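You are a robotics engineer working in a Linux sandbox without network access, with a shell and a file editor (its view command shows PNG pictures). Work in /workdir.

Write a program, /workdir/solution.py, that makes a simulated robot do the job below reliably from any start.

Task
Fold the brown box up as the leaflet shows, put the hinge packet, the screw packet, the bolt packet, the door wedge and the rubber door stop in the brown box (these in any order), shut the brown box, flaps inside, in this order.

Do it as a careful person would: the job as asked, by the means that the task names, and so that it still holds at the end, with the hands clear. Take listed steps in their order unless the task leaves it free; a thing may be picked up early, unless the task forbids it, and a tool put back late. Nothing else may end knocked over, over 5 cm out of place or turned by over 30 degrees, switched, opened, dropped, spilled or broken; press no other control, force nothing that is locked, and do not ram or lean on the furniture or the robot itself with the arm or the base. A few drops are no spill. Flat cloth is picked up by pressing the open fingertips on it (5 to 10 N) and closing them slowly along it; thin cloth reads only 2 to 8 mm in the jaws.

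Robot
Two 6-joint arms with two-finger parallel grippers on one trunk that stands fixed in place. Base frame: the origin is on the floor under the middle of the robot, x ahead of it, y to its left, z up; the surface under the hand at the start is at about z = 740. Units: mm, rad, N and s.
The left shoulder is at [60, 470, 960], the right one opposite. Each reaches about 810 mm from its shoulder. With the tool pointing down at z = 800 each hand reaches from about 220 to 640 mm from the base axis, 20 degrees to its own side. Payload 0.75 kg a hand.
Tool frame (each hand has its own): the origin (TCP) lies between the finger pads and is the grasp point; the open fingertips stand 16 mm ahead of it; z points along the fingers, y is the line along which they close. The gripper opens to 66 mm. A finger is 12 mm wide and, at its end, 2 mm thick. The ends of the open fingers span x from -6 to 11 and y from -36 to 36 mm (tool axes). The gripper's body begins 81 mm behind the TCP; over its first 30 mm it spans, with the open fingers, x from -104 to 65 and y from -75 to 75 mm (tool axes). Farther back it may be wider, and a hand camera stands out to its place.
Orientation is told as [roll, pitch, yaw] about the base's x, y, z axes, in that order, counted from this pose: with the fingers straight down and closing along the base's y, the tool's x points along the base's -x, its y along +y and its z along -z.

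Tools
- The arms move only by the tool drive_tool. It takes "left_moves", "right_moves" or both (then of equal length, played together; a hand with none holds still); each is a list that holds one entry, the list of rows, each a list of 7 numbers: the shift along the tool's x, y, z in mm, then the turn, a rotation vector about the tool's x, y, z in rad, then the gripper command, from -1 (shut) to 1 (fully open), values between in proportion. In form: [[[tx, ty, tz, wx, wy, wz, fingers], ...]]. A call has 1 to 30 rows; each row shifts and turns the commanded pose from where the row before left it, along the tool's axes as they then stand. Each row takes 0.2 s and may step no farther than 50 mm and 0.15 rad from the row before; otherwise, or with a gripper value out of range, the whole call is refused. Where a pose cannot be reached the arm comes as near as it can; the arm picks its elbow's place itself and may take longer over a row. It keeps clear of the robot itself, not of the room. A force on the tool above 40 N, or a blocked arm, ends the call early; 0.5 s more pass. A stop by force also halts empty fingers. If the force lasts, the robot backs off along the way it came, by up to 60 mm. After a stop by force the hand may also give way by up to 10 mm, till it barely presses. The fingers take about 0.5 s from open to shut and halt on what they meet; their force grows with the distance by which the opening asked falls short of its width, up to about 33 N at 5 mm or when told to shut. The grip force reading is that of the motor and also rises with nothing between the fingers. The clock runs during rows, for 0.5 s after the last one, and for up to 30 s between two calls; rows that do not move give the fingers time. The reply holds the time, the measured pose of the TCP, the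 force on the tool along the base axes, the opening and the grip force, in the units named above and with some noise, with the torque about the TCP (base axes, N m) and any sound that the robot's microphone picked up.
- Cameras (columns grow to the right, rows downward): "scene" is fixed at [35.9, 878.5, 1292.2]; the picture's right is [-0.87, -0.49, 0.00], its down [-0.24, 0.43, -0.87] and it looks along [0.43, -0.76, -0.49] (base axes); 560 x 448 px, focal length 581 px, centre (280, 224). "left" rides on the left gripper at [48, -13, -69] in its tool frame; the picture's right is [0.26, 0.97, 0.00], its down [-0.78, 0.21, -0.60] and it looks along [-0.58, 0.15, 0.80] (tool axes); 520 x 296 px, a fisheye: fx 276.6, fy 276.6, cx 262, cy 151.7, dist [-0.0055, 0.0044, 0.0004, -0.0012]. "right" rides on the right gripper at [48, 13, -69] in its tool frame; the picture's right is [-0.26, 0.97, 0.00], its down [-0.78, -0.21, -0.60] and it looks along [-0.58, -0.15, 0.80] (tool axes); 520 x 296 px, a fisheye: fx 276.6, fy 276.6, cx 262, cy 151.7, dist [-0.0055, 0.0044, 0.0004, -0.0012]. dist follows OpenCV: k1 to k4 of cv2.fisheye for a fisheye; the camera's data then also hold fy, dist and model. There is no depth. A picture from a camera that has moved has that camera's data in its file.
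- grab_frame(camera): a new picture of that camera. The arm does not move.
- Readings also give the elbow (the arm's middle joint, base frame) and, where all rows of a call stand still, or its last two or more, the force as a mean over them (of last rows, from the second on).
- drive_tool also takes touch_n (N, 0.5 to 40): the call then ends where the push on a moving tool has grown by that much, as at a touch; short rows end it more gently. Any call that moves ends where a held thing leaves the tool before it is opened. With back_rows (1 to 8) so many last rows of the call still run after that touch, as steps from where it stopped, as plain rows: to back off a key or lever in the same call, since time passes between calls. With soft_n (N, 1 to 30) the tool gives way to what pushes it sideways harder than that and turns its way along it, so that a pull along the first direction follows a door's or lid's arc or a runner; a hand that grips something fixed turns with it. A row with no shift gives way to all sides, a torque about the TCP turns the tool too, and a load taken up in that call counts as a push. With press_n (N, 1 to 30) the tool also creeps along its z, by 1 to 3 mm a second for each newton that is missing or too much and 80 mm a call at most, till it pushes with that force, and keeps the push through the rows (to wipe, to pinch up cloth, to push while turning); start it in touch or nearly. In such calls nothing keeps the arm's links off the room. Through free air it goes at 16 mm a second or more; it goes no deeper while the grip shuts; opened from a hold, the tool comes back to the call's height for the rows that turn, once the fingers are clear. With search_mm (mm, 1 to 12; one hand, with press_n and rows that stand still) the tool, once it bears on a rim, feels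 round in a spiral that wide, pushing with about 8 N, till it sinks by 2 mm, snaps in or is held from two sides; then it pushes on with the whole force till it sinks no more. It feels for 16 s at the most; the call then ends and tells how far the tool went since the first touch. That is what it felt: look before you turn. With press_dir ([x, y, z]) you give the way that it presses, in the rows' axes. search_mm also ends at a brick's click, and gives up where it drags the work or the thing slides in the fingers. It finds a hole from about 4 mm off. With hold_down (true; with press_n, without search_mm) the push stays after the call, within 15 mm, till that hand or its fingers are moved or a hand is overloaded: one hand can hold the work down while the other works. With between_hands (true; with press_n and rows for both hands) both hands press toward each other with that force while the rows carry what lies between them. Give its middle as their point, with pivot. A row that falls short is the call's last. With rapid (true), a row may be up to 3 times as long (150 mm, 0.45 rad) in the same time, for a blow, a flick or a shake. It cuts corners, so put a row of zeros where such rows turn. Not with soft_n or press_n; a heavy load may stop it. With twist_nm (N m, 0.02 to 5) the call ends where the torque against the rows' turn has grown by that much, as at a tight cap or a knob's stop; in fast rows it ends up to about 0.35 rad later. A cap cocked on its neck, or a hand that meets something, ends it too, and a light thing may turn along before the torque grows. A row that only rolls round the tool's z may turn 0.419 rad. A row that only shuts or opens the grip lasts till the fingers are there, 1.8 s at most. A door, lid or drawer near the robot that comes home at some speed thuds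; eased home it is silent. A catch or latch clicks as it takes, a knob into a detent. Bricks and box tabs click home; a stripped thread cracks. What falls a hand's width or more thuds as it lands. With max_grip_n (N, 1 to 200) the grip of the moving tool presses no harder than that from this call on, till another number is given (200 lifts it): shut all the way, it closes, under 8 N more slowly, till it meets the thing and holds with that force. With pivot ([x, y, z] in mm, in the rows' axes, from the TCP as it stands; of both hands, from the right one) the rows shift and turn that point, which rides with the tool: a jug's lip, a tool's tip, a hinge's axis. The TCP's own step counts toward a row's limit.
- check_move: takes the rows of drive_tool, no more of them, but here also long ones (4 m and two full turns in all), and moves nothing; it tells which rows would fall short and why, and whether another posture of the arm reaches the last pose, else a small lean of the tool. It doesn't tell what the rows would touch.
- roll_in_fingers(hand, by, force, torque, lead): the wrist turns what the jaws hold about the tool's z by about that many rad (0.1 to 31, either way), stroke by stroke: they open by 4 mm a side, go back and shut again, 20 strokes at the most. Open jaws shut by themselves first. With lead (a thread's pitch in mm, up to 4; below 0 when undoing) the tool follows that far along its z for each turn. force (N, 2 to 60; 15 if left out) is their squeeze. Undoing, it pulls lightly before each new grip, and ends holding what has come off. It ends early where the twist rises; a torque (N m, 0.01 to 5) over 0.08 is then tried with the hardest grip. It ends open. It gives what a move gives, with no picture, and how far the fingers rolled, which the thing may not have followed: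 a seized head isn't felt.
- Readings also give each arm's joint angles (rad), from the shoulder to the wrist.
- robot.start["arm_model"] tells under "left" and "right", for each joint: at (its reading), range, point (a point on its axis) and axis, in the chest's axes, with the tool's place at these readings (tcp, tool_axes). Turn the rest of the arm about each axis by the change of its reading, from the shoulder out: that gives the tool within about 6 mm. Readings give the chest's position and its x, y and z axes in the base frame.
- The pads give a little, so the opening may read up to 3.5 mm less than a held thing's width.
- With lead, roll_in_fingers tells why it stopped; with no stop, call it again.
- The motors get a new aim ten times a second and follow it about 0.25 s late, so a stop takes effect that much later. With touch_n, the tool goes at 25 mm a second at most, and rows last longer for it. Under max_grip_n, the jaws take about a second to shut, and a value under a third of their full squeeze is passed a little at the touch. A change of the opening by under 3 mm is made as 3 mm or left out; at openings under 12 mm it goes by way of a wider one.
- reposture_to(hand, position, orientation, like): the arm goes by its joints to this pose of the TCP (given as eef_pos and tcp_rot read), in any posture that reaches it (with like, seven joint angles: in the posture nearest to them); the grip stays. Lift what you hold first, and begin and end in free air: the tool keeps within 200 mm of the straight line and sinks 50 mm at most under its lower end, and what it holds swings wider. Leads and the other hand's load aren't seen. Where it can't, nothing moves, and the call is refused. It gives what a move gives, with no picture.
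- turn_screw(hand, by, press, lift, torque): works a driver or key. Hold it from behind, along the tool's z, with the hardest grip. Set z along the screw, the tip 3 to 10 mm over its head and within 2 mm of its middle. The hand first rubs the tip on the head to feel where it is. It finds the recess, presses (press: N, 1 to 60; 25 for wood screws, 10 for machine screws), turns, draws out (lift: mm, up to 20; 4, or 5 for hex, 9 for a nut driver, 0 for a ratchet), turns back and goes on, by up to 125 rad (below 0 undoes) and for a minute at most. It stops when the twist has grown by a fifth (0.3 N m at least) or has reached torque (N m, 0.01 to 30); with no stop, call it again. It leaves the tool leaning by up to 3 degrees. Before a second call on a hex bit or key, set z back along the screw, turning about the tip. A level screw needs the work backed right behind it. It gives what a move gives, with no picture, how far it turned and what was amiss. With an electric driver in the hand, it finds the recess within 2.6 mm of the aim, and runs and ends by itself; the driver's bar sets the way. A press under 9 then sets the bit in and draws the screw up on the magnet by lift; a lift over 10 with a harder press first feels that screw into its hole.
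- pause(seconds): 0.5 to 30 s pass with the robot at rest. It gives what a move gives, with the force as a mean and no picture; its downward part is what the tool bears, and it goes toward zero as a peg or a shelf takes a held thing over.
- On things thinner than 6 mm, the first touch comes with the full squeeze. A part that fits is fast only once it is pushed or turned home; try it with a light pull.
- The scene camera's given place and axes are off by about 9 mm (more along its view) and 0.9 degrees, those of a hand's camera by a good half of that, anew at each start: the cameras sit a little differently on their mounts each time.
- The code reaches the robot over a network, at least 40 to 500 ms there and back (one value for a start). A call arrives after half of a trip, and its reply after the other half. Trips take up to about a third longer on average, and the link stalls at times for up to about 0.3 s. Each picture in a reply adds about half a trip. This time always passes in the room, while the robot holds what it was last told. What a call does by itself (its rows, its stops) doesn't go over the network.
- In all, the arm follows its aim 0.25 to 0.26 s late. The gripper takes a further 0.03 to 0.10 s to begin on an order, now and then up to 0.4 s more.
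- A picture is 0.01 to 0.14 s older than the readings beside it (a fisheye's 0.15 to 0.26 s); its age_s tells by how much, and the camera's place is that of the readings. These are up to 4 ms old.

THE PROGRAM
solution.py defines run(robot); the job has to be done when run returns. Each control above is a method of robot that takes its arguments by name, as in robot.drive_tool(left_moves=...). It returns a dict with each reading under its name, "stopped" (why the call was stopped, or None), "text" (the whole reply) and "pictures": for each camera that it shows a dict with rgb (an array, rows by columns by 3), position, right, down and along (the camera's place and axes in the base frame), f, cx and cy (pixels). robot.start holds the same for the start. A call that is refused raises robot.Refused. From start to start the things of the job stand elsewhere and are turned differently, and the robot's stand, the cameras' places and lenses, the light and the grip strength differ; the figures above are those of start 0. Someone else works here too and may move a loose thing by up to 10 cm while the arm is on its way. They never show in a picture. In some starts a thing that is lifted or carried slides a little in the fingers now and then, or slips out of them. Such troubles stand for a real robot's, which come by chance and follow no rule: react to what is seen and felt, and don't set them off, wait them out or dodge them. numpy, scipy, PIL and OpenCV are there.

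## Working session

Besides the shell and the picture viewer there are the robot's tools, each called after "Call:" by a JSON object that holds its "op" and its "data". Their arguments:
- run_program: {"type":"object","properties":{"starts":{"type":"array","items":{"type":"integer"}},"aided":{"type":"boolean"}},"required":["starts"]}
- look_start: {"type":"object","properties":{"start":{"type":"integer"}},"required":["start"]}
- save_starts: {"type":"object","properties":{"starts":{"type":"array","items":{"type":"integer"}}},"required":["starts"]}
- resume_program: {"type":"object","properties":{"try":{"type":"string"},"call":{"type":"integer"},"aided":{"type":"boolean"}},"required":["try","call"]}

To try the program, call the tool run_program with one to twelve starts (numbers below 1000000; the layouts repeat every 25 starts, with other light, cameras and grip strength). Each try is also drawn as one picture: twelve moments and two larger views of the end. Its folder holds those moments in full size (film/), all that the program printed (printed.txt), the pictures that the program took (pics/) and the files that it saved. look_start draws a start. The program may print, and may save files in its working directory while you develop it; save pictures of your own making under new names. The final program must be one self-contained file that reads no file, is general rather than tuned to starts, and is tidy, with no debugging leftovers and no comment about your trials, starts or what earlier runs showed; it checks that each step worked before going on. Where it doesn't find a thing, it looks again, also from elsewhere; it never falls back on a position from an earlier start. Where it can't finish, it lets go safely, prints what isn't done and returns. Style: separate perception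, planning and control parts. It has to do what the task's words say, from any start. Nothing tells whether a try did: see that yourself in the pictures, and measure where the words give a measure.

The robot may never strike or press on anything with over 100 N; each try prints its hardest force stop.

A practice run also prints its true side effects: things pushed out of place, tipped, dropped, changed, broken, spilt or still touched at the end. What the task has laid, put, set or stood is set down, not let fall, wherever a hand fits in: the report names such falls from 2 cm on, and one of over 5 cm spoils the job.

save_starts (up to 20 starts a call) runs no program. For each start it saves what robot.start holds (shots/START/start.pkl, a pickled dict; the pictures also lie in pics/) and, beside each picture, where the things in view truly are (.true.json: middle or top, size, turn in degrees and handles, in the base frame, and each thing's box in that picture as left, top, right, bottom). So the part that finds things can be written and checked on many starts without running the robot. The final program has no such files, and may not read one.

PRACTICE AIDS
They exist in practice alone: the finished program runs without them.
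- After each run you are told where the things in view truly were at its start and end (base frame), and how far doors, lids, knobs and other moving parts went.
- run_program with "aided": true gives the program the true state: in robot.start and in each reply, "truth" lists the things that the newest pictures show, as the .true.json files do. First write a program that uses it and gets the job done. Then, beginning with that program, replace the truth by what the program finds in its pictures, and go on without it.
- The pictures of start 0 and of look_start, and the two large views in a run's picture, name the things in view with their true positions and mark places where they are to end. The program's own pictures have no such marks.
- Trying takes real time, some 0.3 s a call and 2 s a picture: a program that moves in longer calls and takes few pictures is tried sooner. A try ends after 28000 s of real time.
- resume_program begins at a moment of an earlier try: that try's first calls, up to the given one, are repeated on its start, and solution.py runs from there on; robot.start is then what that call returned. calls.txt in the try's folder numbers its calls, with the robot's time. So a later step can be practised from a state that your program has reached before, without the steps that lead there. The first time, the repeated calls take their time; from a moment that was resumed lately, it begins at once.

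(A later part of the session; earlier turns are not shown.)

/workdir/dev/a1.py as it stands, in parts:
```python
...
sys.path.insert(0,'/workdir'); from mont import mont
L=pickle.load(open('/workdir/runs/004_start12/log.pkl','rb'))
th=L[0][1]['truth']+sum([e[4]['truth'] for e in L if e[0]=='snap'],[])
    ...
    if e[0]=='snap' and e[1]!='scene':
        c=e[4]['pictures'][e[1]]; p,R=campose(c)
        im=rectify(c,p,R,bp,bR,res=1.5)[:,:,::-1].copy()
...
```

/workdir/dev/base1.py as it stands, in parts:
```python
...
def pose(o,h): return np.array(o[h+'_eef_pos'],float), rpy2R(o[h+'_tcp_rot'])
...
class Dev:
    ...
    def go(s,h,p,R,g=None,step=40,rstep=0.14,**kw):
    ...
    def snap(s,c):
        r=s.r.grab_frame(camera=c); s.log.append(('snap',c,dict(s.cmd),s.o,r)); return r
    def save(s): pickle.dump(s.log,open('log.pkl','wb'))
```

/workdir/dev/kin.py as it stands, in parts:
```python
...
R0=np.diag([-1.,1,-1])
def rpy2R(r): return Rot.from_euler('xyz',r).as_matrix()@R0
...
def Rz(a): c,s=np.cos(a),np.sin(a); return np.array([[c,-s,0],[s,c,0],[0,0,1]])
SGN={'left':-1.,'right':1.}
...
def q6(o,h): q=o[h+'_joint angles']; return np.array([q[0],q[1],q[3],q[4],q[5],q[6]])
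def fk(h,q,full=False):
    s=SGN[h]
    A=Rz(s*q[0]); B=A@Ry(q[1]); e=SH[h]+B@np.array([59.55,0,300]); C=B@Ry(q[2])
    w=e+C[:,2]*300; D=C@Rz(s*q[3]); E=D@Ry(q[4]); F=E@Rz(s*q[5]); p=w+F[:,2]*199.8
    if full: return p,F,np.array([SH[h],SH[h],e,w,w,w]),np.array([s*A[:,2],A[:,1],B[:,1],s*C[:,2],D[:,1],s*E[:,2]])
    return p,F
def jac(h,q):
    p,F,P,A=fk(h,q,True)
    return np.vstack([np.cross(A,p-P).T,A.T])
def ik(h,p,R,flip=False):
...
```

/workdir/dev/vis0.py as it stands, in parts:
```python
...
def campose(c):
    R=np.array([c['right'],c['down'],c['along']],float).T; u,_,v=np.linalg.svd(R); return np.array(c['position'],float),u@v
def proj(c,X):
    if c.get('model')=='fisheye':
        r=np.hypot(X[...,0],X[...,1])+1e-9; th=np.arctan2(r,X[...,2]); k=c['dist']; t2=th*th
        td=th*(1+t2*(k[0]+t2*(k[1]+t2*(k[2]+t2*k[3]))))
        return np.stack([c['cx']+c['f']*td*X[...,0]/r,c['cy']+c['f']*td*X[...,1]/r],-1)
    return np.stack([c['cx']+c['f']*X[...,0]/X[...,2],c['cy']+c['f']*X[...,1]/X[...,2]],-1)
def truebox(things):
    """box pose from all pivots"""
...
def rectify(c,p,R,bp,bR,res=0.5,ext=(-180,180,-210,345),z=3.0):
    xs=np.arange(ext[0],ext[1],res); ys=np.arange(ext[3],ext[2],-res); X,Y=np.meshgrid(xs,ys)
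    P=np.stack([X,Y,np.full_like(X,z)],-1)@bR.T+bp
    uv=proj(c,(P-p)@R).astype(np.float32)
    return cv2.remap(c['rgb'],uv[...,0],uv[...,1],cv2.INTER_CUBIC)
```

View /workdir/v/a.png

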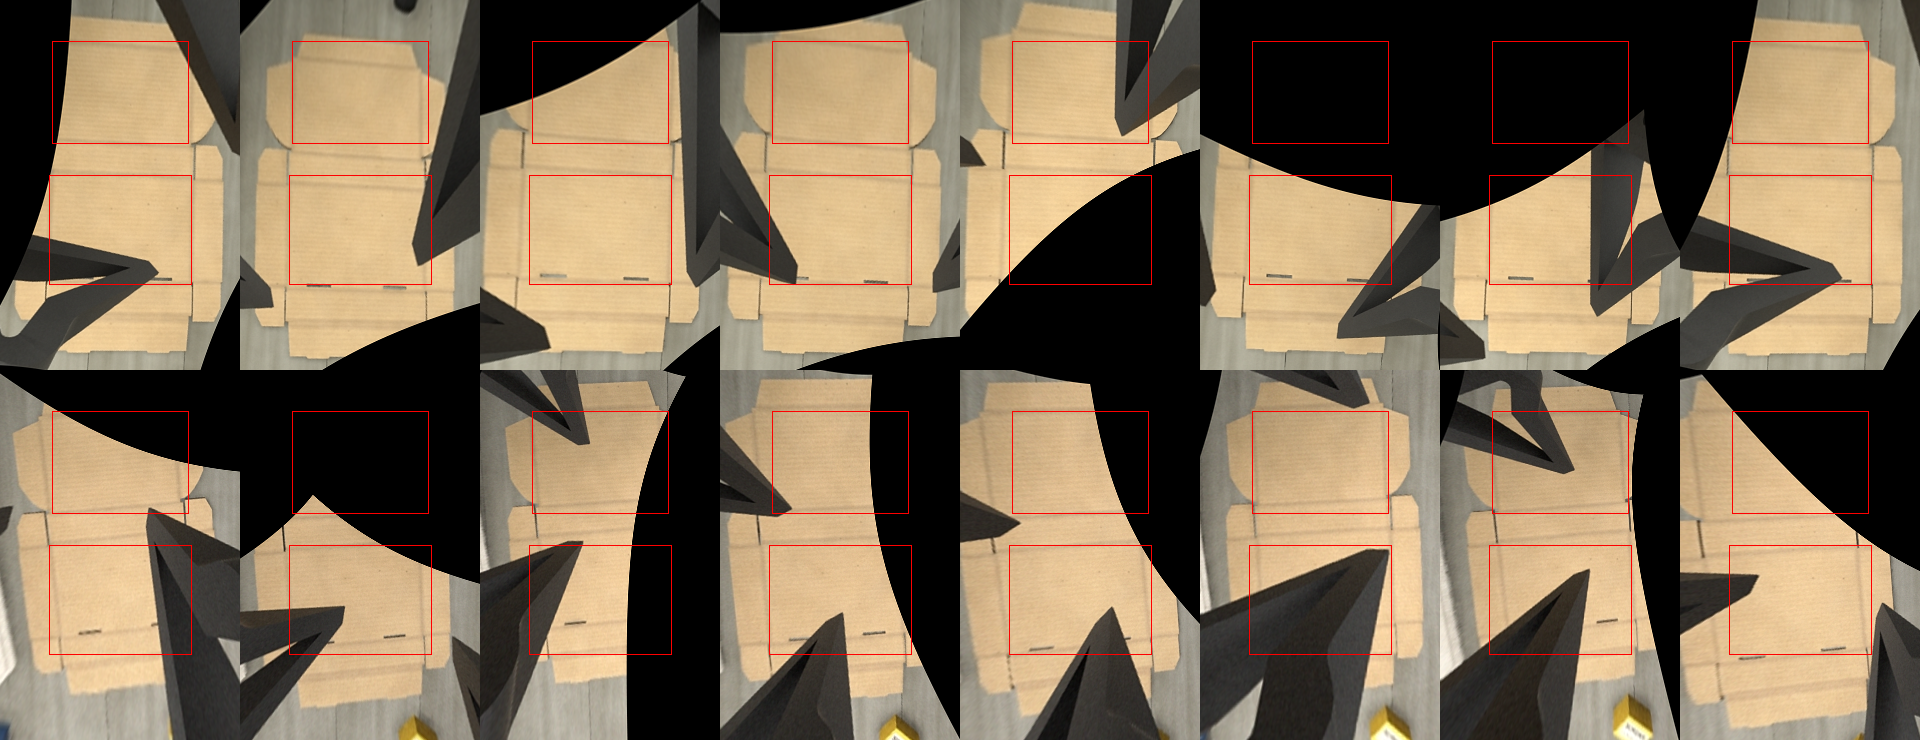

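```bash
cd /workdir/dev; cat > a2.py <<'E'
from vis0 import *
sys.path.insert(0,'/workdir'); from mont import mont
from scipy.ndimage import distance_transform_edt as edt
def sample(poly,step=4,closed=False,margin=2):
    P=[];N=[]
    for a,b in zip(poly[:-1],poly[1:]):
        a=np.array(a,float);b=np.array(b,float);L=np.linalg.norm(b-a)
        if L<2*margin+1: continue
        t=(b-a)/L; n=max(1,int((L-2*margin)/step))
        for s in (np.arange(n)+.5)/n*(L-2*margin)+margin: P.append(a+t*s);N.append([t[1],-t[0]])
    return np.array(P),np.array(N)
def model(OUT):
    P=[];N=[]
    for poly in OUT:
        p,n=sample(poly); P+= [p,p*[-1,1]]; N+=[n,n*[-1,1]]
    return np.vstack(P),np.vstack(N)
OUT=[[(0,-181),(45,-181),(45,-183.5),(83,-183.5),(83,-181),(103,-181),(103,-137)],[(109,-137),(144,-137),(154,-127),(155,-78),(155,78),(154,120),(144,132),(122,132)],[(120,140),(132,158),(139,185),(139,255),(102,275)],[(100,283),(88,322),(0,322)]]
if len(sys.argv)>1: exec(open('outl.py').read())
P2,N2=model(OUT); P3=np.c_[P2,np.full(len(P2),2.8)]; N3=np.c_[N2,np.zeros(len(P2))]
CRE=[[(0,-81.55),(100,-81.55)],[(0,81.55),(100,81.55)],[(106.55,-72),(106.55,72)],[(0,129.6),(96,129.6)],[(0,282.7),(94,282.7)],[(102,140),(102,268)],[(0,-133),(96,-133)]]
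Q2,M2=model(CRE); Q3=np.c_[Q2,np.full(len(Q2),2.8)]; M3=np.c_[M2,np.zeros(len(Q2))]
def chan(rgb):
    f=gaussian_filter(rgb.astype(float),(0.7,0.7,0))+3
    return np.log(f[...,0]/f[...,2]), np.log(f.mean(2)), f
def fit(c,bp,bR,iters=(40,25,15,8,5,3,3)):
    p0,Rc=campose(c); br,lum,f=chan(c['rgb']); H,W=br.shape
    card=np.percentile(lum[br>np.percentile(br,85)],50)
    x=np.zeros(6); dk=edt(lum>card-1.05)
    def cam(x): return p0+x[:3],Rot.from_rotvec(x[3:]).as_matrix()@Rc
    def pr(x,P):
        p,R=cam(x); return proj(c,(P@bR.T+bp-p)@R)
    for rad in iters:
        S=[]
        for P,N,kind in ((P3,N3,0),(Q3,M3,1)):
            if kind and rad>5: continue
            uv=pr(x,P); T=np.cross(N,[0,0,1]); t=pr(x,P+T*.5)-uv; t/=np.linalg.norm(t,axis=1)[:,None]; n=np.c_[t[:,1],-t[:,0]]
            dn=np.sum(n*(pr(x,P+N*.5)-uv),1)*2; n*=np.sign(dn)[:,None]; dn=abs(dn)
            s=np.arange(-rad,rad+.01,.25)
            def prof(im,off): 
                g=uv[:,None]+n[:,None]*(s[None]+np.reshape(off,(-1,1)))[...,None]; return map_coordinates(im,[g[...,1],g[...,0]],order=1,mode='nearest')
            if kind==0:
                d=(f[...,0]-f[...,2])/np.exp(card); r=prof(d,-1.)-prof(d,1.); thr=0.1
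            else: r=(prof(lum,-4*dn)+prof(lum,4*dn))/2-(prof(lum,0)+prof(lum,-dn)+prof(lum,dn))/3; thr=0.03
            r=r*(prof(dk,0)>(3 if kind==0 else 6*dn[:,None]))
            k=np.argmax(r,1); best=r[np.arange(len(k)),k]; e=uv+n*s[k][:,None]
            ok=(best>thr)&(e[:,0]>4)&(e[:,0]<W-5)&(e[:,1]>4)&(e[:,1]<H-5)&(k>0)&(k<len(s)-1)
            S.append((P[ok],e[ok],n[ok],np.full(ok.sum(),1. if kind==0 else .6)))
        P,e,n,w=[np.concatenate(z) for z in zip(*S)]
        if len(P)<20: return None
        res=lambda x:np.r_[w*np.sum((pr(x,P)-e)*n,1)/max(.4,rad/8),x[:3]/(10 if rad>10 else 100),x[3:]/(.05 if rad>10 else .5)]
        sol=least_squares(res,x,loss='cauchy',x_scale=[1,1,1,.003,.003,.003]); x=sol.x
    r=res(x)[:-6]*.4
    return cam(x),np.median(abs(r)),len(P),np.linalg.inv(sol.jac.T@sol.jac)
if __name__=='__main__':
  acc=0;wt=0;out=[]
  for run in ['004_start0','004_start12','004_start5']:
    L=pickle.load(open(f'/workdir/runs/{run}/log.pkl','rb'))
    th=L[0][1]['truth']+sum([e[4]['truth'] for e in L if e[0]=='snap'],[])
    bp,bR=truebox({t['name']:t for t in th}.values())
    for e in L:
        if e[0]=='snap' and e[1]!='scene':
            c=e[4]['pictures'][e[1]]; r=fit(c,bp,bR)
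            if r is None: continue
            (p,R),med,n,C=r; p0,Rc=campose(c)
            out.append(dict(run=run,h=e[1],o=e[3],cmd=e[2],p=p,R=R,med=med,n=n,C=C,p0=p0,R0=Rc))
            if med>0.45 or n<100: continue
            im=rectify(c,p,R,bp,bR,res=.4,z=2.8).astype(float); m=(im.mean(2)>0.5*np.percentile(im.mean(2),85)); m=cv2.erode(cv2.morphologyEx(m.astype(np.uint8),cv2.MORPH_CLOSE,np.ones((21,21))),np.ones((15,15)))
            X,Y=np.meshgrid(np.arange(-180,180,.4),np.arange(345,-210,-.4)); D=np.stack([X,Y,0*X],-1)@bR.T+bp-p; dd=np.linalg.norm(D,axis=2)
            w=m*(abs(D[...,2])/dd)**4*(250/dd)**4
            acc=acc+im/np.percentile(im.mean(2),85)*w[...,None]; wt=wt+w
    print(run,np.round([o['med'] for o in out if o['run']==run],2))
  pickle.dump(out,open('fits.pkl','wb'))
  im=np.clip(acc/(wt[...,None]+1e-9)*170,0,255).astype(np.uint8)[:,:,::-1].copy(); cv2.imwrite('tex.png',im)
E
python3 a2.py; python3 -c "
import cv2,numpy as np
im=cv2.imread('tex.png')
f=lambda x,y:(int((x+180)/.4),int((345-y)/.4))
for x in range(-180,180,20): cv2.line(im,f(x,345),f(x,338),(0,0,255)); cv2.putText(im,str(x),f(x,333),0,.4,(0,0,255))
for y in range(-200,345,20): cv2.line(im,f(180,y),f(173,y),(0,0,255)); cv2.putText(im,str(y),f(162,y),0,.4,(0,0,255))
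cv2.imwrite('../v/a.png',im)"
```

```text
004_start0 [0.3  0.32 0.31 0.29 0.29 0.31 0.31 0.3  0.33 0.33 0.29 0.35 0.3  0.29
 0.36 0.47 0.27 0.3  0.27 0.21 0.24 0.27 0.24 0.23 0.24 0.21 0.4  0.15
 0.18 0.16 0.17 0.22 0.16 0.23 0.16 0.3  0.25 0.25]
004_start12 [0.16 0.15 0.25 0.3  0.19 0.27 0.46 0.24 0.25 0.27 0.25 0.24 0.27 0.27
 0.23 0.29 0.28 0.25 0.27 0.24 0.28 0.28 0.26 0.26 0.25 0.27 0.27 0.26
 0.25 0.29 0.17 0.24 0.17 0.26 0.44 0.17 0.25 0.25]
004_start5 [0.25 0.27 0.29 0.25 0.26 0.23 0.2  0.29 0.28 0.22 0.23 0.3  0.37 0.24
 0.26 0.26 0.19 0.26 0.26 0.19 0.3  0.25 0.2  0.26 0.35 0.26 0.16 0.29
 0.44 0.23 0.24 0.28 0.27 0.16 0.28 0.57 0.3  0.32]
```

View /workdir/v/a.png

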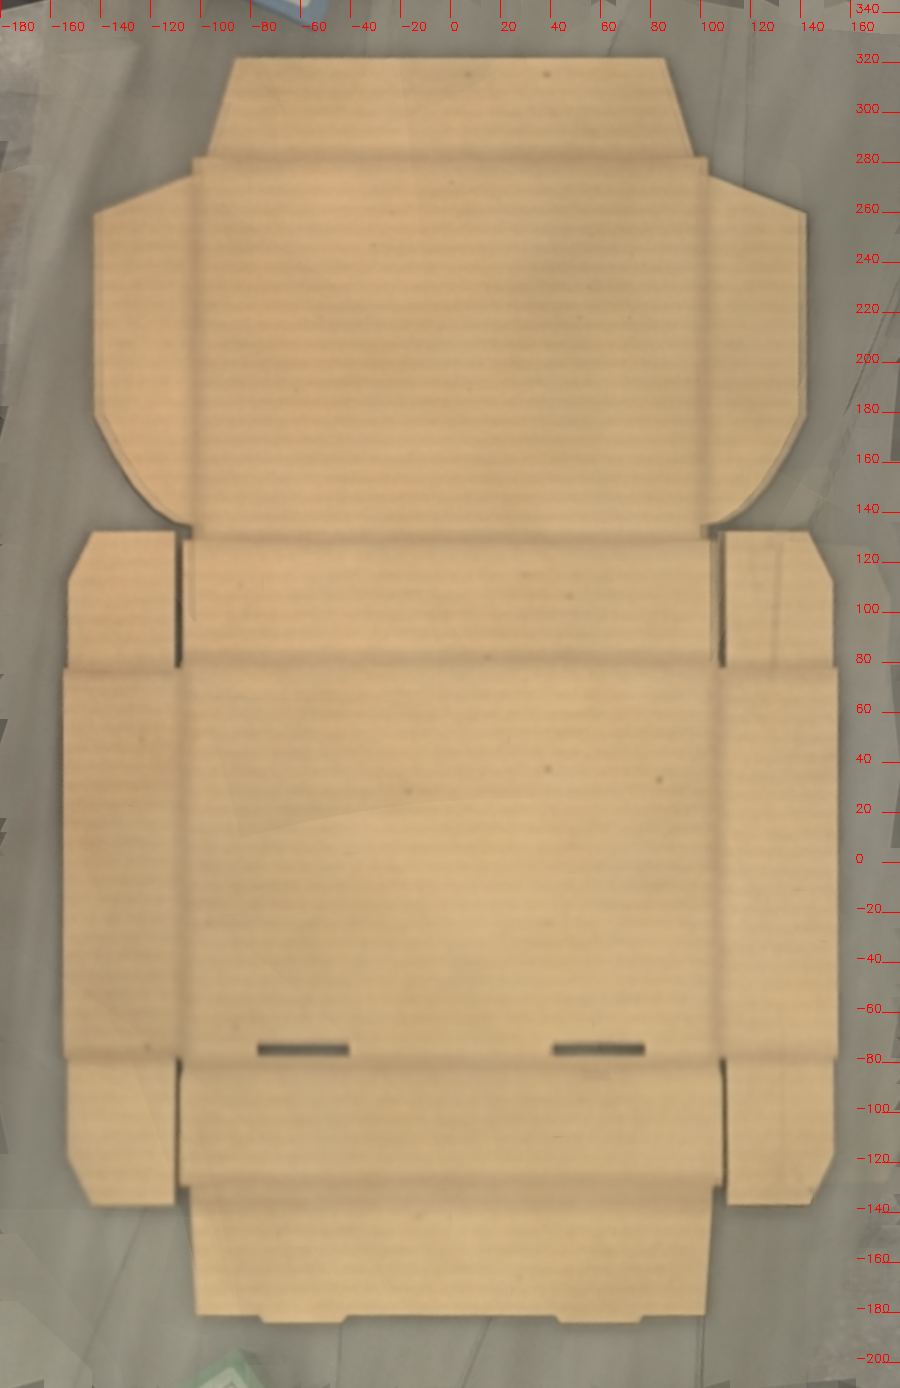

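```bash
cd /workdir/dev; cat > outl.py <<'E'
OUT=[[(0,-181),(41,-181)],[(44,-184.2),(75.5,-184.2)],[(78.5,-181),(102,-181),(104.6,-137)],[(110.6,-137),(143.8,-137),(153.3,-117),(153.3,-80)],[(154.8,-78),(154.8,78)],[(153.3,80),(153.3,112.3),(143.2,132.4),(120,132.4)],[(122,146),(132,160),(142.3,179.2),(142.3,259.8),(103.2,274.8)],[(97,283),(86,322),(0,322)]]
E
python3 a2.py 1; cat > a3.py <<'E'
from vis0 import *
np.set_printoptions(precision=2,suppress=True,linewidth=200)
F=pickle.load(open('fits.pkl','rb'))
def grav(h,q):
    p,R,P,A=fk(h,q,True); e=P[2]; w=P[3]
    m=[(1.0,(P[1]+e)/2+ (e-P[1])*.2,1),(0.8,(e+w)/2,2),(0.9,w+R[:,2]*80,5)]
    t=np.zeros(6)
    for mm,c,k in m:
        for j in range(k+1): t[j]+=np.dot(np.cross((c-P[j])/1000,[0,0,-9.81*mm]),A[j])
    return t
for run in ['004_start0','004_start12','004_start5']:
  for h in SGN:
    D=[f for f in F if f['run']==run and f['h']==h and f['med']<0.3 and f['n']>120]
    def res(x,show=False):
        r=[]
        for f in D:
            q=q6(f['o'],h); pm,Rm=fk(h,q); cp=Rm.T@(f['p0']-pm); cR=Rm.T@f['R0']
            t=grav(h,q); dq=x[:6].copy(); dq[1]+=x[12]*t[1]; dq[2]+=x[13]*t[2]; dq[4]+=x[14]*t[4];dq[3]+=x[15]*t[3]
            p,R=fk(h,q+dq); pc=p+R@(cp+x[6:9]); Rc=R@Rot.from_rotvec(x[9:12]).as_matrix()@cR
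            e=np.r_[f['p']-pc,Rot.from_matrix(f['R']@Rc.T).as_rotvec()]
            if show: r.append(np.r_[e[:3],np.degrees(e[3:])]); continue
            C=f['C']*4+np.diag([.5**2]*3+[.002**2]*3); r.append(np.linalg.solve(np.linalg.cholesky(C),e))
        if show: return np.array(r)
        return np.r_[np.concatenate(r),x[6:9]/5,x[9:12]/.01,x[12:]/.05]
    s=least_squares(res,np.zeros(16),loss='soft_l1',x_scale='jac'); x=s.x
    print(run,h,len(D),'dq',np.degrees(x[:6]),'cam',x[6:9],np.degrees(x[9:12]),'comp deg/Nm',np.degrees(x[12:]))
    print('    med abs',np.median(abs(res(x,1)),0),' raw',np.median(abs(res(0*x,1)),0))
E
python3 a3.py
```

```text
004_start0 [0.26 0.25 0.24 0.21 0.24 0.29 0.26 0.26 0.26 0.24 0.27 0.28 0.25 0.24
 0.29 0.25 0.26 0.25 0.21 0.16 0.16 0.17 0.21 0.24 0.23 0.16 0.53 0.15
 0.15 0.15 0.15 0.19 0.15 0.21 0.15 0.24 0.18 0.22]
004_start12 [0.16 0.15 0.46 0.16 0.15 0.25 0.24 0.15 0.25 0.25 0.25 0.24 0.21 0.22
 0.24 0.22 0.18 0.17 0.24 0.15 0.26 0.23 0.25 0.25 0.15 0.25 0.23 0.25
 0.25 0.22 0.15 0.16 0.16 0.25 0.24 0.16 0.25 0.21]
004_start5 [0.15 0.23 0.24 0.26 0.22 0.18 0.17 0.16 0.24 0.22 0.16 0.15 0.24 0.22
 0.25 0.25 0.15 0.22 0.22 0.15 0.25 0.23 0.15 0.24 0.21 0.17 0.15 0.25
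 0.24 0.14 0.16 0.24 0.22 0.16 0.22 0.17 0.22 0.24]
004_start0 left 19 dq [-0.34  0.6  -0.99  0.27  1.18  0.09] cam [-7.64  7.3   2.87] [-0.21  0.5  -0.  ] comp deg/Nm [-0.02  0.15  0.09 -0.44]
    med abs [0.6  0.77 0.81 0.11 0.12 0.09]  raw [8.65 5.57 3.92 1.1  1.18 0.32]
004_start0 right 18 dq [-0.15  0.82 -0.16 -0.58  0.93  0.7 ] cam [ 3.46  0.61 -2.37] [ 0.54  0.04 -0.02] comp deg/Nm [-0.03 -0.11  0.46 -0.19]
    med abs [0.56 0.84 0.53 0.12 0.13 0.07]  raw [1.44 3.47 1.28 1.33 0.35 0.65]
004_start12 left 18 dq [-1.    0.76 -1.33  1.87  1.21 -0.15] cam [-3.91  7.56 -1.85] [ 1.03 -0.25 -0.04] comp deg/Nm [-0.06  0.31  0.03 -0.04]
    med abs [1.09 1.39 0.8  0.19 0.22 0.28]  raw [9.55 5.53 0.67 1.47 2.9  1.47]
004_start12 right 19 dq [-0.69 -0.94 -0.26  3.    0.07  1.92] cam [ 3.18  4.87 -7.3 ] [-0.49 -0.   -0.07] comp deg/Nm [0.02 0.21 0.84 1.46]
    med abs [1.14 0.78 0.62 0.21 0.24 0.16]  raw [ 8.07  1.65 11.49  2.25  2.34  3.46]
004_start5 left 19 dq [ 0.38  2.04 -3.68 -2.77  2.98 -0.12] cam [-8.96  0.77  4.33] [-0.32 -0.35  0.  ] comp deg/Nm [-0.07  0.55  0.4   0.2 ]
    med abs [0.6  0.95 0.64 0.28 0.19 0.23]  raw [8.99 4.44 6.53 3.62 0.87 1.41]
004_start5 right 19 dq [-1.85 -1.21 -0.27  5.49 -0.81  0.61] cam [ 0.29 -6.17  4.04] [ 0.22 -0.34  0.01] comp deg/Nm [0.01 0.46 1.09 2.27]
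    med abs [1.03 1.65 1.32 0.23 0.24 0.34]  raw [3.98 7.32 3.77 3.77 2.68 4.2 ]
```

```bash
cd /workdir/dev; cat > a4.py <<'E'
from vis0 import *
np.set_printoptions(precision=2,suppress=True,linewidth=200)
F=pickle.load(open('fits.pkl','rb'))
exec(open('a3.py').read().split("F=pickle.load(open('fits.pkl','rb'))")[1].split('for run in')[0])
# stiffness: wrench reading against the command offset
rowsX=[];rowsY=[]
for i,f in enumerate(F):
    h=f['h']; q=q6(f['o'],h); qc=ik(h,*f['cmd'][h]); 
    W=np.r_[np.array(f['o'][h+'_contact_force'])/1000,f['o'][h+'_moment']]
    f['tau']=jac(h,q).T@W; f['dq']=qc-q; f['q']=q; f['g']=grav(h,q)
    # last direction of motion
    if i and F[i-1]['h']==h and F[i-1]['run']==f['run']:
        p0,Ra=F[i-1]['cmd'][h]; p1,Rb=f['cmd'][h]; rv=Rot.from_matrix(Ra.T@Rb).as_rotvec()
        f['dir']=np.tanh((qc-ik(h,p0+(p1-p0)*.8,Ra@Rot.from_rotvec(rv*.8).as_matrix()))/.01)
        if np.allclose(p0,p1): f['dir']=F[i-1]['dir']
    else: f['dir']=np.zeros(6)
for run in ['004_start0','004_start12','004_start5']:
  for h in SGN:
    D=[f for f in F if f['run']==run and f['h']==h]
    T=np.array([f['tau'] for f in D]);Q=np.array([f['dq'] for f in D]);G=np.array([f['g'] for f in D]);Dr=np.array([f['dir'] for f in D])
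    print(run,h,'kp',np.array([np.polyfit(Q[:,j],T[:,j],1)[0] for j in range(6)]),'corr',np.array([np.corrcoef(Q[:,j],T[:,j])[0,1] for j in range(6)]),'|tau|',np.median(abs(T),0))
    print('     mean dq mrad',1000*Q.mean(0),'sd',1000*Q.std(0), 'corr dir',np.array([np.corrcoef(Q[:,j],Dr[:,j])[0,1] for j in range(6)]))
for mode in ['none','dir','tau','sign','sin']:
 print(mode)
 for run in ['004_start0','004_start12','004_start5']:
  for h in SGN:
    D=[f for f in F if f['run']==run and f['h']==h and f['med']<0.3 and f['n']>120]
    def res(x,show=False):
        r=[]
        for f in D:
            q=f['q']; pm,Rm=fk(h,q); cp=Rm.T@(f['p0']-pm); cR=Rm.T@f['R0']
            t=f['g']; dq=x[:6].copy(); dq[1]+=x[12]*t[1]; dq[2]+=x[13]*t[2]; dq[4]+=x[14]*t[4];dq[3]+=x[15]*t[3]
            dq+=x[16:22]*{'none':0,'dir':f['dir'],'tau':f['tau'],'sign':np.tanh(t/.03),'sin':q-D[0]['q']}[mode]
            p,R=fk(h,q+dq); pc=p+R@(cp+x[6:9]); Rc=R@Rot.from_rotvec(x[9:12]).as_matrix()@cR
            e=np.r_[f['p']-pc,Rot.from_matrix(f['R']@Rc.T).as_rotvec()]
            if show: r.append(np.r_[e[:3],np.degrees(e[3:])]); continue
            C=f['C']*4+np.diag([.3**2]*3+[.001**2]*3); r.append(np.linalg.solve(np.linalg.cholesky(C),e))
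        if show: return np.array(r)
        return np.r_[np.concatenate(r),x[6:9]/5,x[9:12]/.01,x[12:]/.05]
    s=least_squares(res,np.zeros(22),loss='soft_l1',x_scale='jac'); x=s.x
    print('  cost %.0f'%s.cost,'extra',np.degrees(x[16:]),'comp',np.degrees(x[12:16]),'med',np.median(abs(res(x,1)),0))
E
python3 a4.py
```

```text
004_start0 left kp [ -11.42   23.34 -176.3     1.69   14.67   -6.38] corr [-0.12  0.65 -0.82  0.07  0.06 -0.74] |tau| [0.3  0.38 2.22 0.11 1.42 0.08]
     mean dq mrad [ 0.4  -1.59 -1.48 -1.99 -2.25  2.54] sd [5.46 9.77 9.74 6.54 5.84 8.97] corr dir [0.81 0.92 0.79 0.65 0.59 0.74]
004_start0 right kp [ -49.03   16.48 -170.16    2.75   67.84   -8.27] corr [-0.28  0.41 -0.82  0.1   0.25 -0.84] |tau| [0.74 0.56 2.31 0.08 1.76 0.06]
     mean dq mrad [ 1.58 -1.34 -3.17 -2.58 -1.31  1.7 ] sd [ 3.37 12.61 10.26  4.85  6.14  6.92] corr dir [0.35 0.82 0.78 0.54 0.72 0.85]
004_start12 left kp [-27.04   6.59 -82.06  -2.8   68.55  -6.94] corr [-0.21  0.18 -0.66 -0.1   0.45 -0.85] |tau| [0.26 0.33 2.1  0.12 1.46 0.07]
     mean dq mrad [-0.41 -6.05  0.47  1.32 -0.96  1.8 ] sd [ 3.29 14.79 15.77  5.15  9.62  8.04] corr dir [0.64 0.82 0.74 0.76 0.61 0.88]
004_start12 right kp [ 23.12   2.07 -82.24  -7.67  52.23  -6.03] corr [ 0.16  0.05 -0.6  -0.26  0.31 -0.8 ] |tau| [0.36 0.39 1.94 0.1  1.28 0.07]
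     mean dq mrad [ 0.52 -0.62 -1.23 -5.37 -2.31  5.14] sd [ 4.08 12.46 13.96  5.47  8.31  9.57] corr dir [0.25 0.77 0.63 0.55 0.6  0.91]
004_start5 left kp [  -3.65   -1.2  -113.24   -4.5   -29.06   -7.97] corr [-0.02 -0.02 -0.56 -0.17 -0.19 -0.86] |tau| [0.25 0.52 1.95 0.12 1.39 0.06]
     mean dq mrad [ 0.28 -3.31  0.72 -0.4  -1.79 -2.56] sd [ 2.69 10.84  8.56  6.27  8.04  7.73] corr dir [0.47 0.88 0.6  0.73 0.76 0.84]
004_start5 right kp [  2.26   7.39 -91.75 -10.26  43.31  -6.48] corr [ 0.02  0.2  -0.63 -0.41  0.2  -0.66] |tau| [0.27 0.41 2.12 0.09 1.55 0.06]
     mean dq mrad [ 0.82 -7.87  5.17  0.5  -3.55  2.39] sd [ 5.05 14.56 14.79  5.94  7.99  6.69] corr dir [0.86 0.8  0.56 0.65 0.46 0.72]
none
  cost 223 extra [0. 0. 0. 0. 0. 0.] comp [-0.02  0.09  0.19 -0.46] med [0.66 0.85 0.75 0.1  0.13 0.09]
  cost 62 extra [0. 0. 0. 0. 0. 0.] comp [-0.04 -0.04  0.37 -0.17] med [0.52 0.82 0.69 0.14 0.15 0.07]
  cost 166 extra [0. 0. 0. 0. 0. 0.] comp [-0.06  0.2   0.02 -0.04] med [1.09 1.57 0.79 0.2  0.22 0.28]
  cost 129 extra [0. 0. 0. 0. 0. 0.] comp [0.03 0.07 0.8  1.5 ] med [1.19 0.73 0.61 0.18 0.24 0.15]
  cost 139 extra [0. 0. 0. 0. 0. 0.] comp [-0.08  0.62  0.24  0.17] med [0.64 1.17 0.84 0.26 0.2  0.24]
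  cost 327 extra [0. 0. 0. 0. 0. 0.] comp [0.02 0.34 0.89 2.25] med [0.91 1.5  1.17 0.21 0.22 0.35]
dir
  cost 217 extra [-0.05 -0.08 -0.08 -0.04 -0.09 -0.04] comp [-0.01  0.15 -0.15 -0.53] med [0.59 0.76 0.77 0.08 0.12 0.09]
  cost 60 extra [ 0.02 -0.01  0.01  0.02 -0.04 -0.01] comp [-0.02 -0.06  0.19 -0.12] med [0.49 0.84 0.68 0.11 0.16 0.07]
  cost 143 extra [-0.04 -0.09 -0.18 -0.14 -0.09 -0.17] comp [-0.04  0.04  0.11 -0.06] med [0.83 0.91 0.77 0.21 0.16 0.22]
  cost 104 extra [ 0.04 -0.01 -0.1  -0.13 -0.12 -0.25] comp [-0.    0.2   0.56  0.73] med [1.03 0.75 0.39 0.14 0.18 0.1 ]
  cost 109 extra [-0.06 -0.02 -0.01 -0.19 -0.21 -0.28] comp [-0.08  0.52 -0.49 -0.24] med [0.75 0.88 0.73 0.17 0.18 0.22]
  cost 251 extra [-0.13 -0.14 -0.42 -0.39 -0.56 -0.42] comp [-0.07  1.01 -0.54  0.37] med [0.8  1.46 1.14 0.14 0.17 0.21]
tau
  cost 220 extra [ 0.07  0.01  0.01  0.06 -0.05  0.06] comp [-0.02  0.14  0.02 -0.37] med [0.57 0.81 0.78 0.08 0.17 0.07]
  cost 57 extra [-0.    0.   -0.01 -0.4  -0.02  0.08] comp [-0.01 -0.05  0.6  -0.08] med [0.48 0.87 0.48 0.12 0.11 0.07]
  cost 143 extra [-0.17  0.03  0.05  0.12 -0.03  3.  ] comp [-0.07  0.08  0.12  0.11] med [1.1  1.44 0.83 0.18 0.17 0.14]
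  cost 109 extra [-0.07  0.01  0.03 -0.26  0.06  2.52] comp [ 0.02 -0.    1.08  1.38] med [1.29 0.71 0.5  0.22 0.27 0.13]
  cost 122 extra [ 0.02 -0.06 -0.03 -0.04  0.12  2.49] comp [-0.08  0.69  0.42  0.44] med [0.65 1.16 0.53 0.27 0.18 0.24]
  cost 287 extra [-0.15 -0.1   0.01  1.01  0.02  6.45] comp [0.05 0.39 1.06 1.61] med [1.16 2.28 1.3  0.23 0.21 0.29]
sign
  cost 220 extra [ 0.    0.   -0.    0.04  0.13  0.  ] comp [-0.01  0.14 -0.38 -0.61] med [0.79 0.87 0.79 0.11 0.16 0.09]
  cost 62 extra [-0.    0.   -0.    0.03  0.01  0.  ] comp [-0.04 -0.04  0.33 -0.27] med [0.52 0.82 0.68 0.14 0.15 0.07]
  cost 159 extra [-0.   -0.    0.   -0.25 -0.13  0.  ] comp [-0.05  0.22  0.69  1.24] med [1.15 1.36 0.79 0.2  0.21 0.28]
  cost 121 extra [-0.    0.    0.    0.26 -0.05  0.  ] comp [0.03 0.1  1.13 0.31] med [1.02 0.74 0.68 0.14 0.26 0.1 ]
  cost 135 extra [ 0.    0.   -0.   -0.11 -0.21  0.  ] comp [-0.09  0.36  1.54  0.76] med [0.62 1.05 0.71 0.18 0.16 0.25]
  cost 326 extra [-0.    0.    0.   -0.08 -0.05  0.  ] comp [0.03 0.3  1.29 2.69] med [0.94 1.47 1.12 0.16 0.22 0.35]
sin
  cost 217 extra [-0.27 -0.34 -0.49 -0.23 -0.67 -0.09] comp [-0.05  0.13 -0.86 -0.9 ] med [0.63 0.7  0.85 0.13 0.19 0.09]
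  cost 55 extra [ 0.01 -1.    0.1  -0.48 -0.43  0.03] comp [ 0.14  0.06 -0.72 -1.05] med [0.4  0.84 0.63 0.1  0.12 0.07]
  cost 142 extra [-0.68  1.27 -0.29 -1.07 -1.15 -0.47] comp [-0.37  1.02 -2.86 -1.8 ] med [1.23 0.78 0.99 0.13 0.2  0.19]
  cost 104 extra [ 0.3  -2.37 -1.12 -0.84 -0.67 -0.1 ] comp [ 0.37 -1.25  1.15  0.04] med [1.1  0.68 0.71 0.19 0.25 0.15]
  cost 120 extra [-0.   -1.41 -0.35 -0.34 -1.03 -0.32] comp [ 0.13  0.73 -1.69 -0.32] med [0.59 0.82 0.82 0.22 0.19 0.21]
  cost 269 extra [-0.65 -1.16 -2.37 -1.82 -3.03 -0.57] comp [-0.07 -0.54 -2.93 -1.22] med [1.02 1.74 1.36 0.2  0.28 0.21]
```

```bash
cd /workdir; cat > dev/e3.py <<'E'
def run(robot):
    d=Dev(robot)
    d.go('right',[300,-400,1020],R0)
    h='left'; R=Rz(-0.8)@rpy2R([0,-0.4,0]); p=np.array([400,150,830.])
    d.go(h,p,R); q=ik(h,p,R)
    for a in [0,0,5,10,15,20,25,30,40,60,55,50,45,40,35,30,25,20,10,0,-20,-20,20,20,-20,0]:
        d.go(h,*fk(h,q+a/1000))
        o=d.o; qm=ik(h,*pose(o,h))
        print(a,np.round(1000*(qm-q),1),np.round(1000*(q+a/1000-qm),1),o[h+'_contact_force'],o[h+'_moment'],o['t'])
    # touch the table
    R=Rz(-0.8)@R0
    d.go(h,[480,340,830],R,g=-1); d.go(h,[480,340,790],R)
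    d.go(h,[480,340,735],R,touch_n=4,step=5); print(d.o['text'])
    for k in range(3):
        o=robot.drive_tool(left_moves=[[[0,0,0,0,0,0,-1]]*2]); print(o['left_eef_pos'],o['left_contact_force'])
    for k in range(8):
        o=robot.drive_tool(left_moves=[[[0,0,2,0,0,0,-1]]]); print(o['left_eef_pos'],o['left_tcp_rot'],o['left_contact_force'],o['left_moment'])
    for k in range(8):
        o=robot.drive_tool(left_moves=[[[0,0,-4,0,0,0,-1]]]); print(o['left_eef_pos'],o['left_tcp_rot'],o['left_contact_force'],o['left_moment'])
    d.cmd[h]=pose(o,h); d.o=o
    # look at the gripper
    d.go('left',[400,200,950],R0,g=1)
    d.go('left',[400,60,900],Rz(-np.pi/2)@R0)
    d.go('right',[400,-300,1000],Rz(np.pi/2)@R0)
    d.go('right',[400,-110,900],Rz(np.pi/2)@rpy2R([0,-0.95,0])); d.snap('right')
    d.go('left',[400,60,900],Rz(-np.pi/2)@R0,g=-1);d.go('left',[400,60,900],Rz(-np.pi/2)@R0,g=-1); d.snap('right')
    d.go('left',[400,60,900],R0); d.snap('right')
    d.go('left',[400,60,900],R0,g=1);d.go('left',[400,60,900],R0,g=1); d.snap('right')
    d.save(); print('\n'*30)
E
cat dev/kin.py dev/base1.py dev/e3.py > solution.py
```

```text
(no output)
```

Call:
{"op": "run_program", "data": {"starts": [12]}}

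```text
start 12: the program ran to its end; ended at 71 s after 63 calls; force stops 0; side effects: none; picture: runs/005_start12/film.png
truly, at the start (base frame, mm): brown box middle [431.0, 67.0, 741.0], turned -178.0 degrees; hinge packet middle [657.0, 339.0, 749.0], turned -101.0 degrees; brown box inside top [431.0, 65.0, 743.0], turned -178.0 degrees; screw packet middle [329.0, 320.0, 750.0], turned 136.0 degrees; bolt packet middle [414.0, 432.0, 749.0], turned 146.0 degrees; door wedge middle [525.0, -393.0, 750.0], turned -71.0 degrees; rubber door stop middle [370.0, -334.0, 750.0], turned -156.0 degrees; brown box right back ear middle [305.0, -43.0, 741.0], turned to 0.0 degrees (shut 90.0, open 0.0); brown box right lid wing middle [319.0, -147.0, 741.0], turned to 0.0 degrees (shut 90.0, open 0.0); brown box back wall middle [436.0, -38.0, 741.0], turned to -0.0 degrees (shut 90.0, open 0.0); brown box wall top middle [426.0, 200.0, 741.0], turned to -0.0 degrees (shut 90.0, open 0.0); brown box front wall middle [427.0, 173.0, 741.0], turned to -0.0 degrees (shut 90.0, open 0.0); brown box inner wall middle [425.0, 227.0, 741.0], turned to -0.0 degrees (shut 90.0, open 0.0); brown box lid middle [439.0, -139.0, 741.0], turned to 0.0 degrees (shut 90.0, open 0.0); brown box right front ear middle [297.0, 169.0, 741.0], turned to -0.0 degrees (shut 90.0, open 0.0); brown box right side middle [301.0, 62.0, 741.0], turned to 0.0 degrees (shut 90.0, open 0.0)
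truly, at the end (base frame, mm): brown box middle [431.0, 67.0, 741.0], turned -178.0 degrees; hinge packet middle [657.0, 339.0, 749.0], turned -101.0 degrees; brown box inside top [431.0, 65.0, 743.0], turned -178.0 degrees; screw packet middle [329.0, 320.0, 750.0], turned 136.0 degrees; bolt packet middle [414.0, 432.0, 749.0], turned 146.0 degrees; door wedge middle [525.0, -393.0, 750.0], turned -71.0 degrees; rubber door stop middle [370.0, -334.0, 750.0], turned -156.0 degrees; brown box lid middle [439.0, -139.0, 741.0], turned to 0.0 degrees (shut 90.0, open 0.0); brown box back wall middle [436.0, -38.0, 741.0], turned to -0.0 degrees (shut 90.0, open 0.0); brown box right lid wing middle [319.0, -147.0, 741.0], turned to 0.0 degrees (shut 90.0, open 0.0); brown box right side middle [301.0, 62.0, 741.0], turned to 0.0 degrees (shut 90.0, open 0.0); brown box front wall middle [427.0, 173.0, 741.0], turned to -0.0 degrees (shut 90.0, open 0.0); brown box lid flap middle [443.0, -235.0, 741.0], turned to 0.0 degrees (shut 90.0, open 0.0); brown box right back ear middle [305.0, -43.0, 741.0], turned to 0.0 degrees (shut 90.0, open 0.0); brown box wall top middle [426.0, 200.0, 741.0], turned to -0.0 degrees (shut 90.0, open 0.0); brown box right front ear middle [297.0, 169.0, 741.0], turned to -0.0 degrees (shut 90.0, open 0.0)
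truly, parts that move: brown box right back ear turns from 90 (shut) to 0 (open) degrees: 0 at the start, 0 to 0 on the way, 0 at the end; brown box right lid wing turns from 90 (shut) to 0 (open) degrees: 0 at the start, 0 to 0 on the way, 0 at the end; brown box back wall turns from 90 (shut) to 0 (open) degrees: -0 at the start, -0 to -0 on the way, -0 at the end; brown box wall top turns from 90 (shut) to 0 (open) degrees: -0 at the start, -0 to -0 on the way, -0 at the end; brown box front wall turns from 90 (shut) to 0 (open) degrees: -0 at the start, -0 to -0 on the way, -0 at the end; brown box inner wall turns from 90 (shut) to 0 (open) degrees: -0 at the start, -0 to -0 on the way, -0 at the end; brown box lid turns from 90 (shut) to 0 (open) degrees: 0 at the start, 0 to 0 on the way, 0 at the end; brown box right front ear turns from 90 (shut) to 0 (open) degrees: -0 at the start, -0 to -0 on the way, -0 at the end
the commanded pose now lies on the row's line, as far along as the tool got
t: 34.1
left_eef_pos: [481.4, 336.5, 755.1]
left_tcp_rot: [-0.003, -0.016, -0.798]
left_contact_force: [2.2, -1.5, 0.6]
left_moment: [0.05, 0.02, 0.04]
left_width: 0.0
left_finger_force: 22.0
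left_joint angles: [0.302, 0.637, 0.0, 1.714, 0.014, 0.78, -0.506]
left_elbow: [275.9, 403.0, 1166.0]
right_eef_pos: [300.0, -402.4, 1020.1]
right_tcp_rot: [0.014, 0.004, -0.002]
right_contact_force: [0.1, 0.3, 0.5]
right_moment: [-0.07, 0.07, -0.01]
right_width: 66.0
right_finger_force: 0.0
right_joint angles: [0.264, -0.353, 0.0, 2.065, 0.014, 1.429, 0.262]
right_elbow: [14.0, -481.9, 1262.0]
left joints allow a turn about the tool's z of: [2.443, -3.491]
chest position: [-0.0, -0.1, 960.0]
chest axes: [[1.0, 0.0, 0.0], [0.0, 1.0, 0.0], [0.0, 0.0, 1.0]]
stopped in row 10 (left hand): the force on the tool changed by as much as was asked; the commanded pose now lies on the row's line, as far along as the tool got
[479.2, 337.4, 755.2] [0.3, -0.3, -1.3]
[479.1, 337.4, 755.2] [0.3, -0.6, -0.2]
[479.0, 337.4, 755.2] [0.2, 0.0, -1.2]
[479.0, 337.4, 755.2] [-0.007, -0.004, -0.801] [-2.8, 0.7, 1.1] [-0.04, -0.06, 0.02]
[479.1, 337.4, 755.1] [-0.005, -0.005, -0.801] [-3.6, 1.7, 3.4] [0.01, 0.11, -0.03]
[479.2, 337.4, 755.0] [-0.005, -0.005, -0.801] [-5.6, 2.5, 7.0] [0.03, 0.14, 0.03]
[479.2, 337.5, 754.9] [-0.005, -0.005, -0.801] [-7.3, 3.2, 10.8] [0.04, 0.18, -0.03]
[479.3, 337.5, 754.8] [-0.005, -0.005, -0.801] [-9.2, 3.0, 16.8] [0.08, 0.29, 0.0]
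[479.4, 337.5, 754.7] [-0.005, -0.005, -0.801] [-11.8, 4.0, 20.9] [0.05, 0.29, -0.01]
[479.6, 337.6, 754.5] [-0.005, -0.005, -0.801] [-8.8, 3.9, 24.2] [0.15, 0.46, -0.05]
[479.6, 337.7, 754.5] [-0.005, -0.005, -0.801] [-11.2, 3.0, 25.7] [0.15, 0.49, -0.04]
[479.6, 337.6, 754.5] [-0.005, -0.005, -0.801] [-5.6, 1.8, 20.1] [0.14, 0.25, -0.07]
[479.5, 337.6, 754.7] [-0.005, -0.005, -0.801] [-5.8, 1.0, 15.1] [0.06, 0.02, -0.01]
[479.3, 337.6, 754.8] [-0.005, -0.003, -0.801] [-2.5, 0.2, 7.9] [-0.01, -0.06, -0.07]
[479.2, 337.5, 755.0] [-0.005, -0.003, -0.801] [1.0, -0.4, 1.0] [-0.02, -0.07, -0.07]
[477.2, 338.2, 755.2] [-0.013, 0.005, -0.801] [0.5, -1.1, -3.0] [-0.04, -0.05, -0.02]
[476.3, 338.3, 755.9] [-0.014, 0.01, -0.801] [4.0, -2.3, -3.6] [-0.04, -0.1, 0.03]
[476.3, 338.3, 759.2] [-0.014, 0.01, -0.801] [2.0, -1.9, -2.9] [-0.08, -0.08, 0.01]
[475.7, 338.3, 763.6] [-0.016, 0.012, -0.801] [3.1, -1.1, -3.7] [-0.05, -0.09, -0.01]
```

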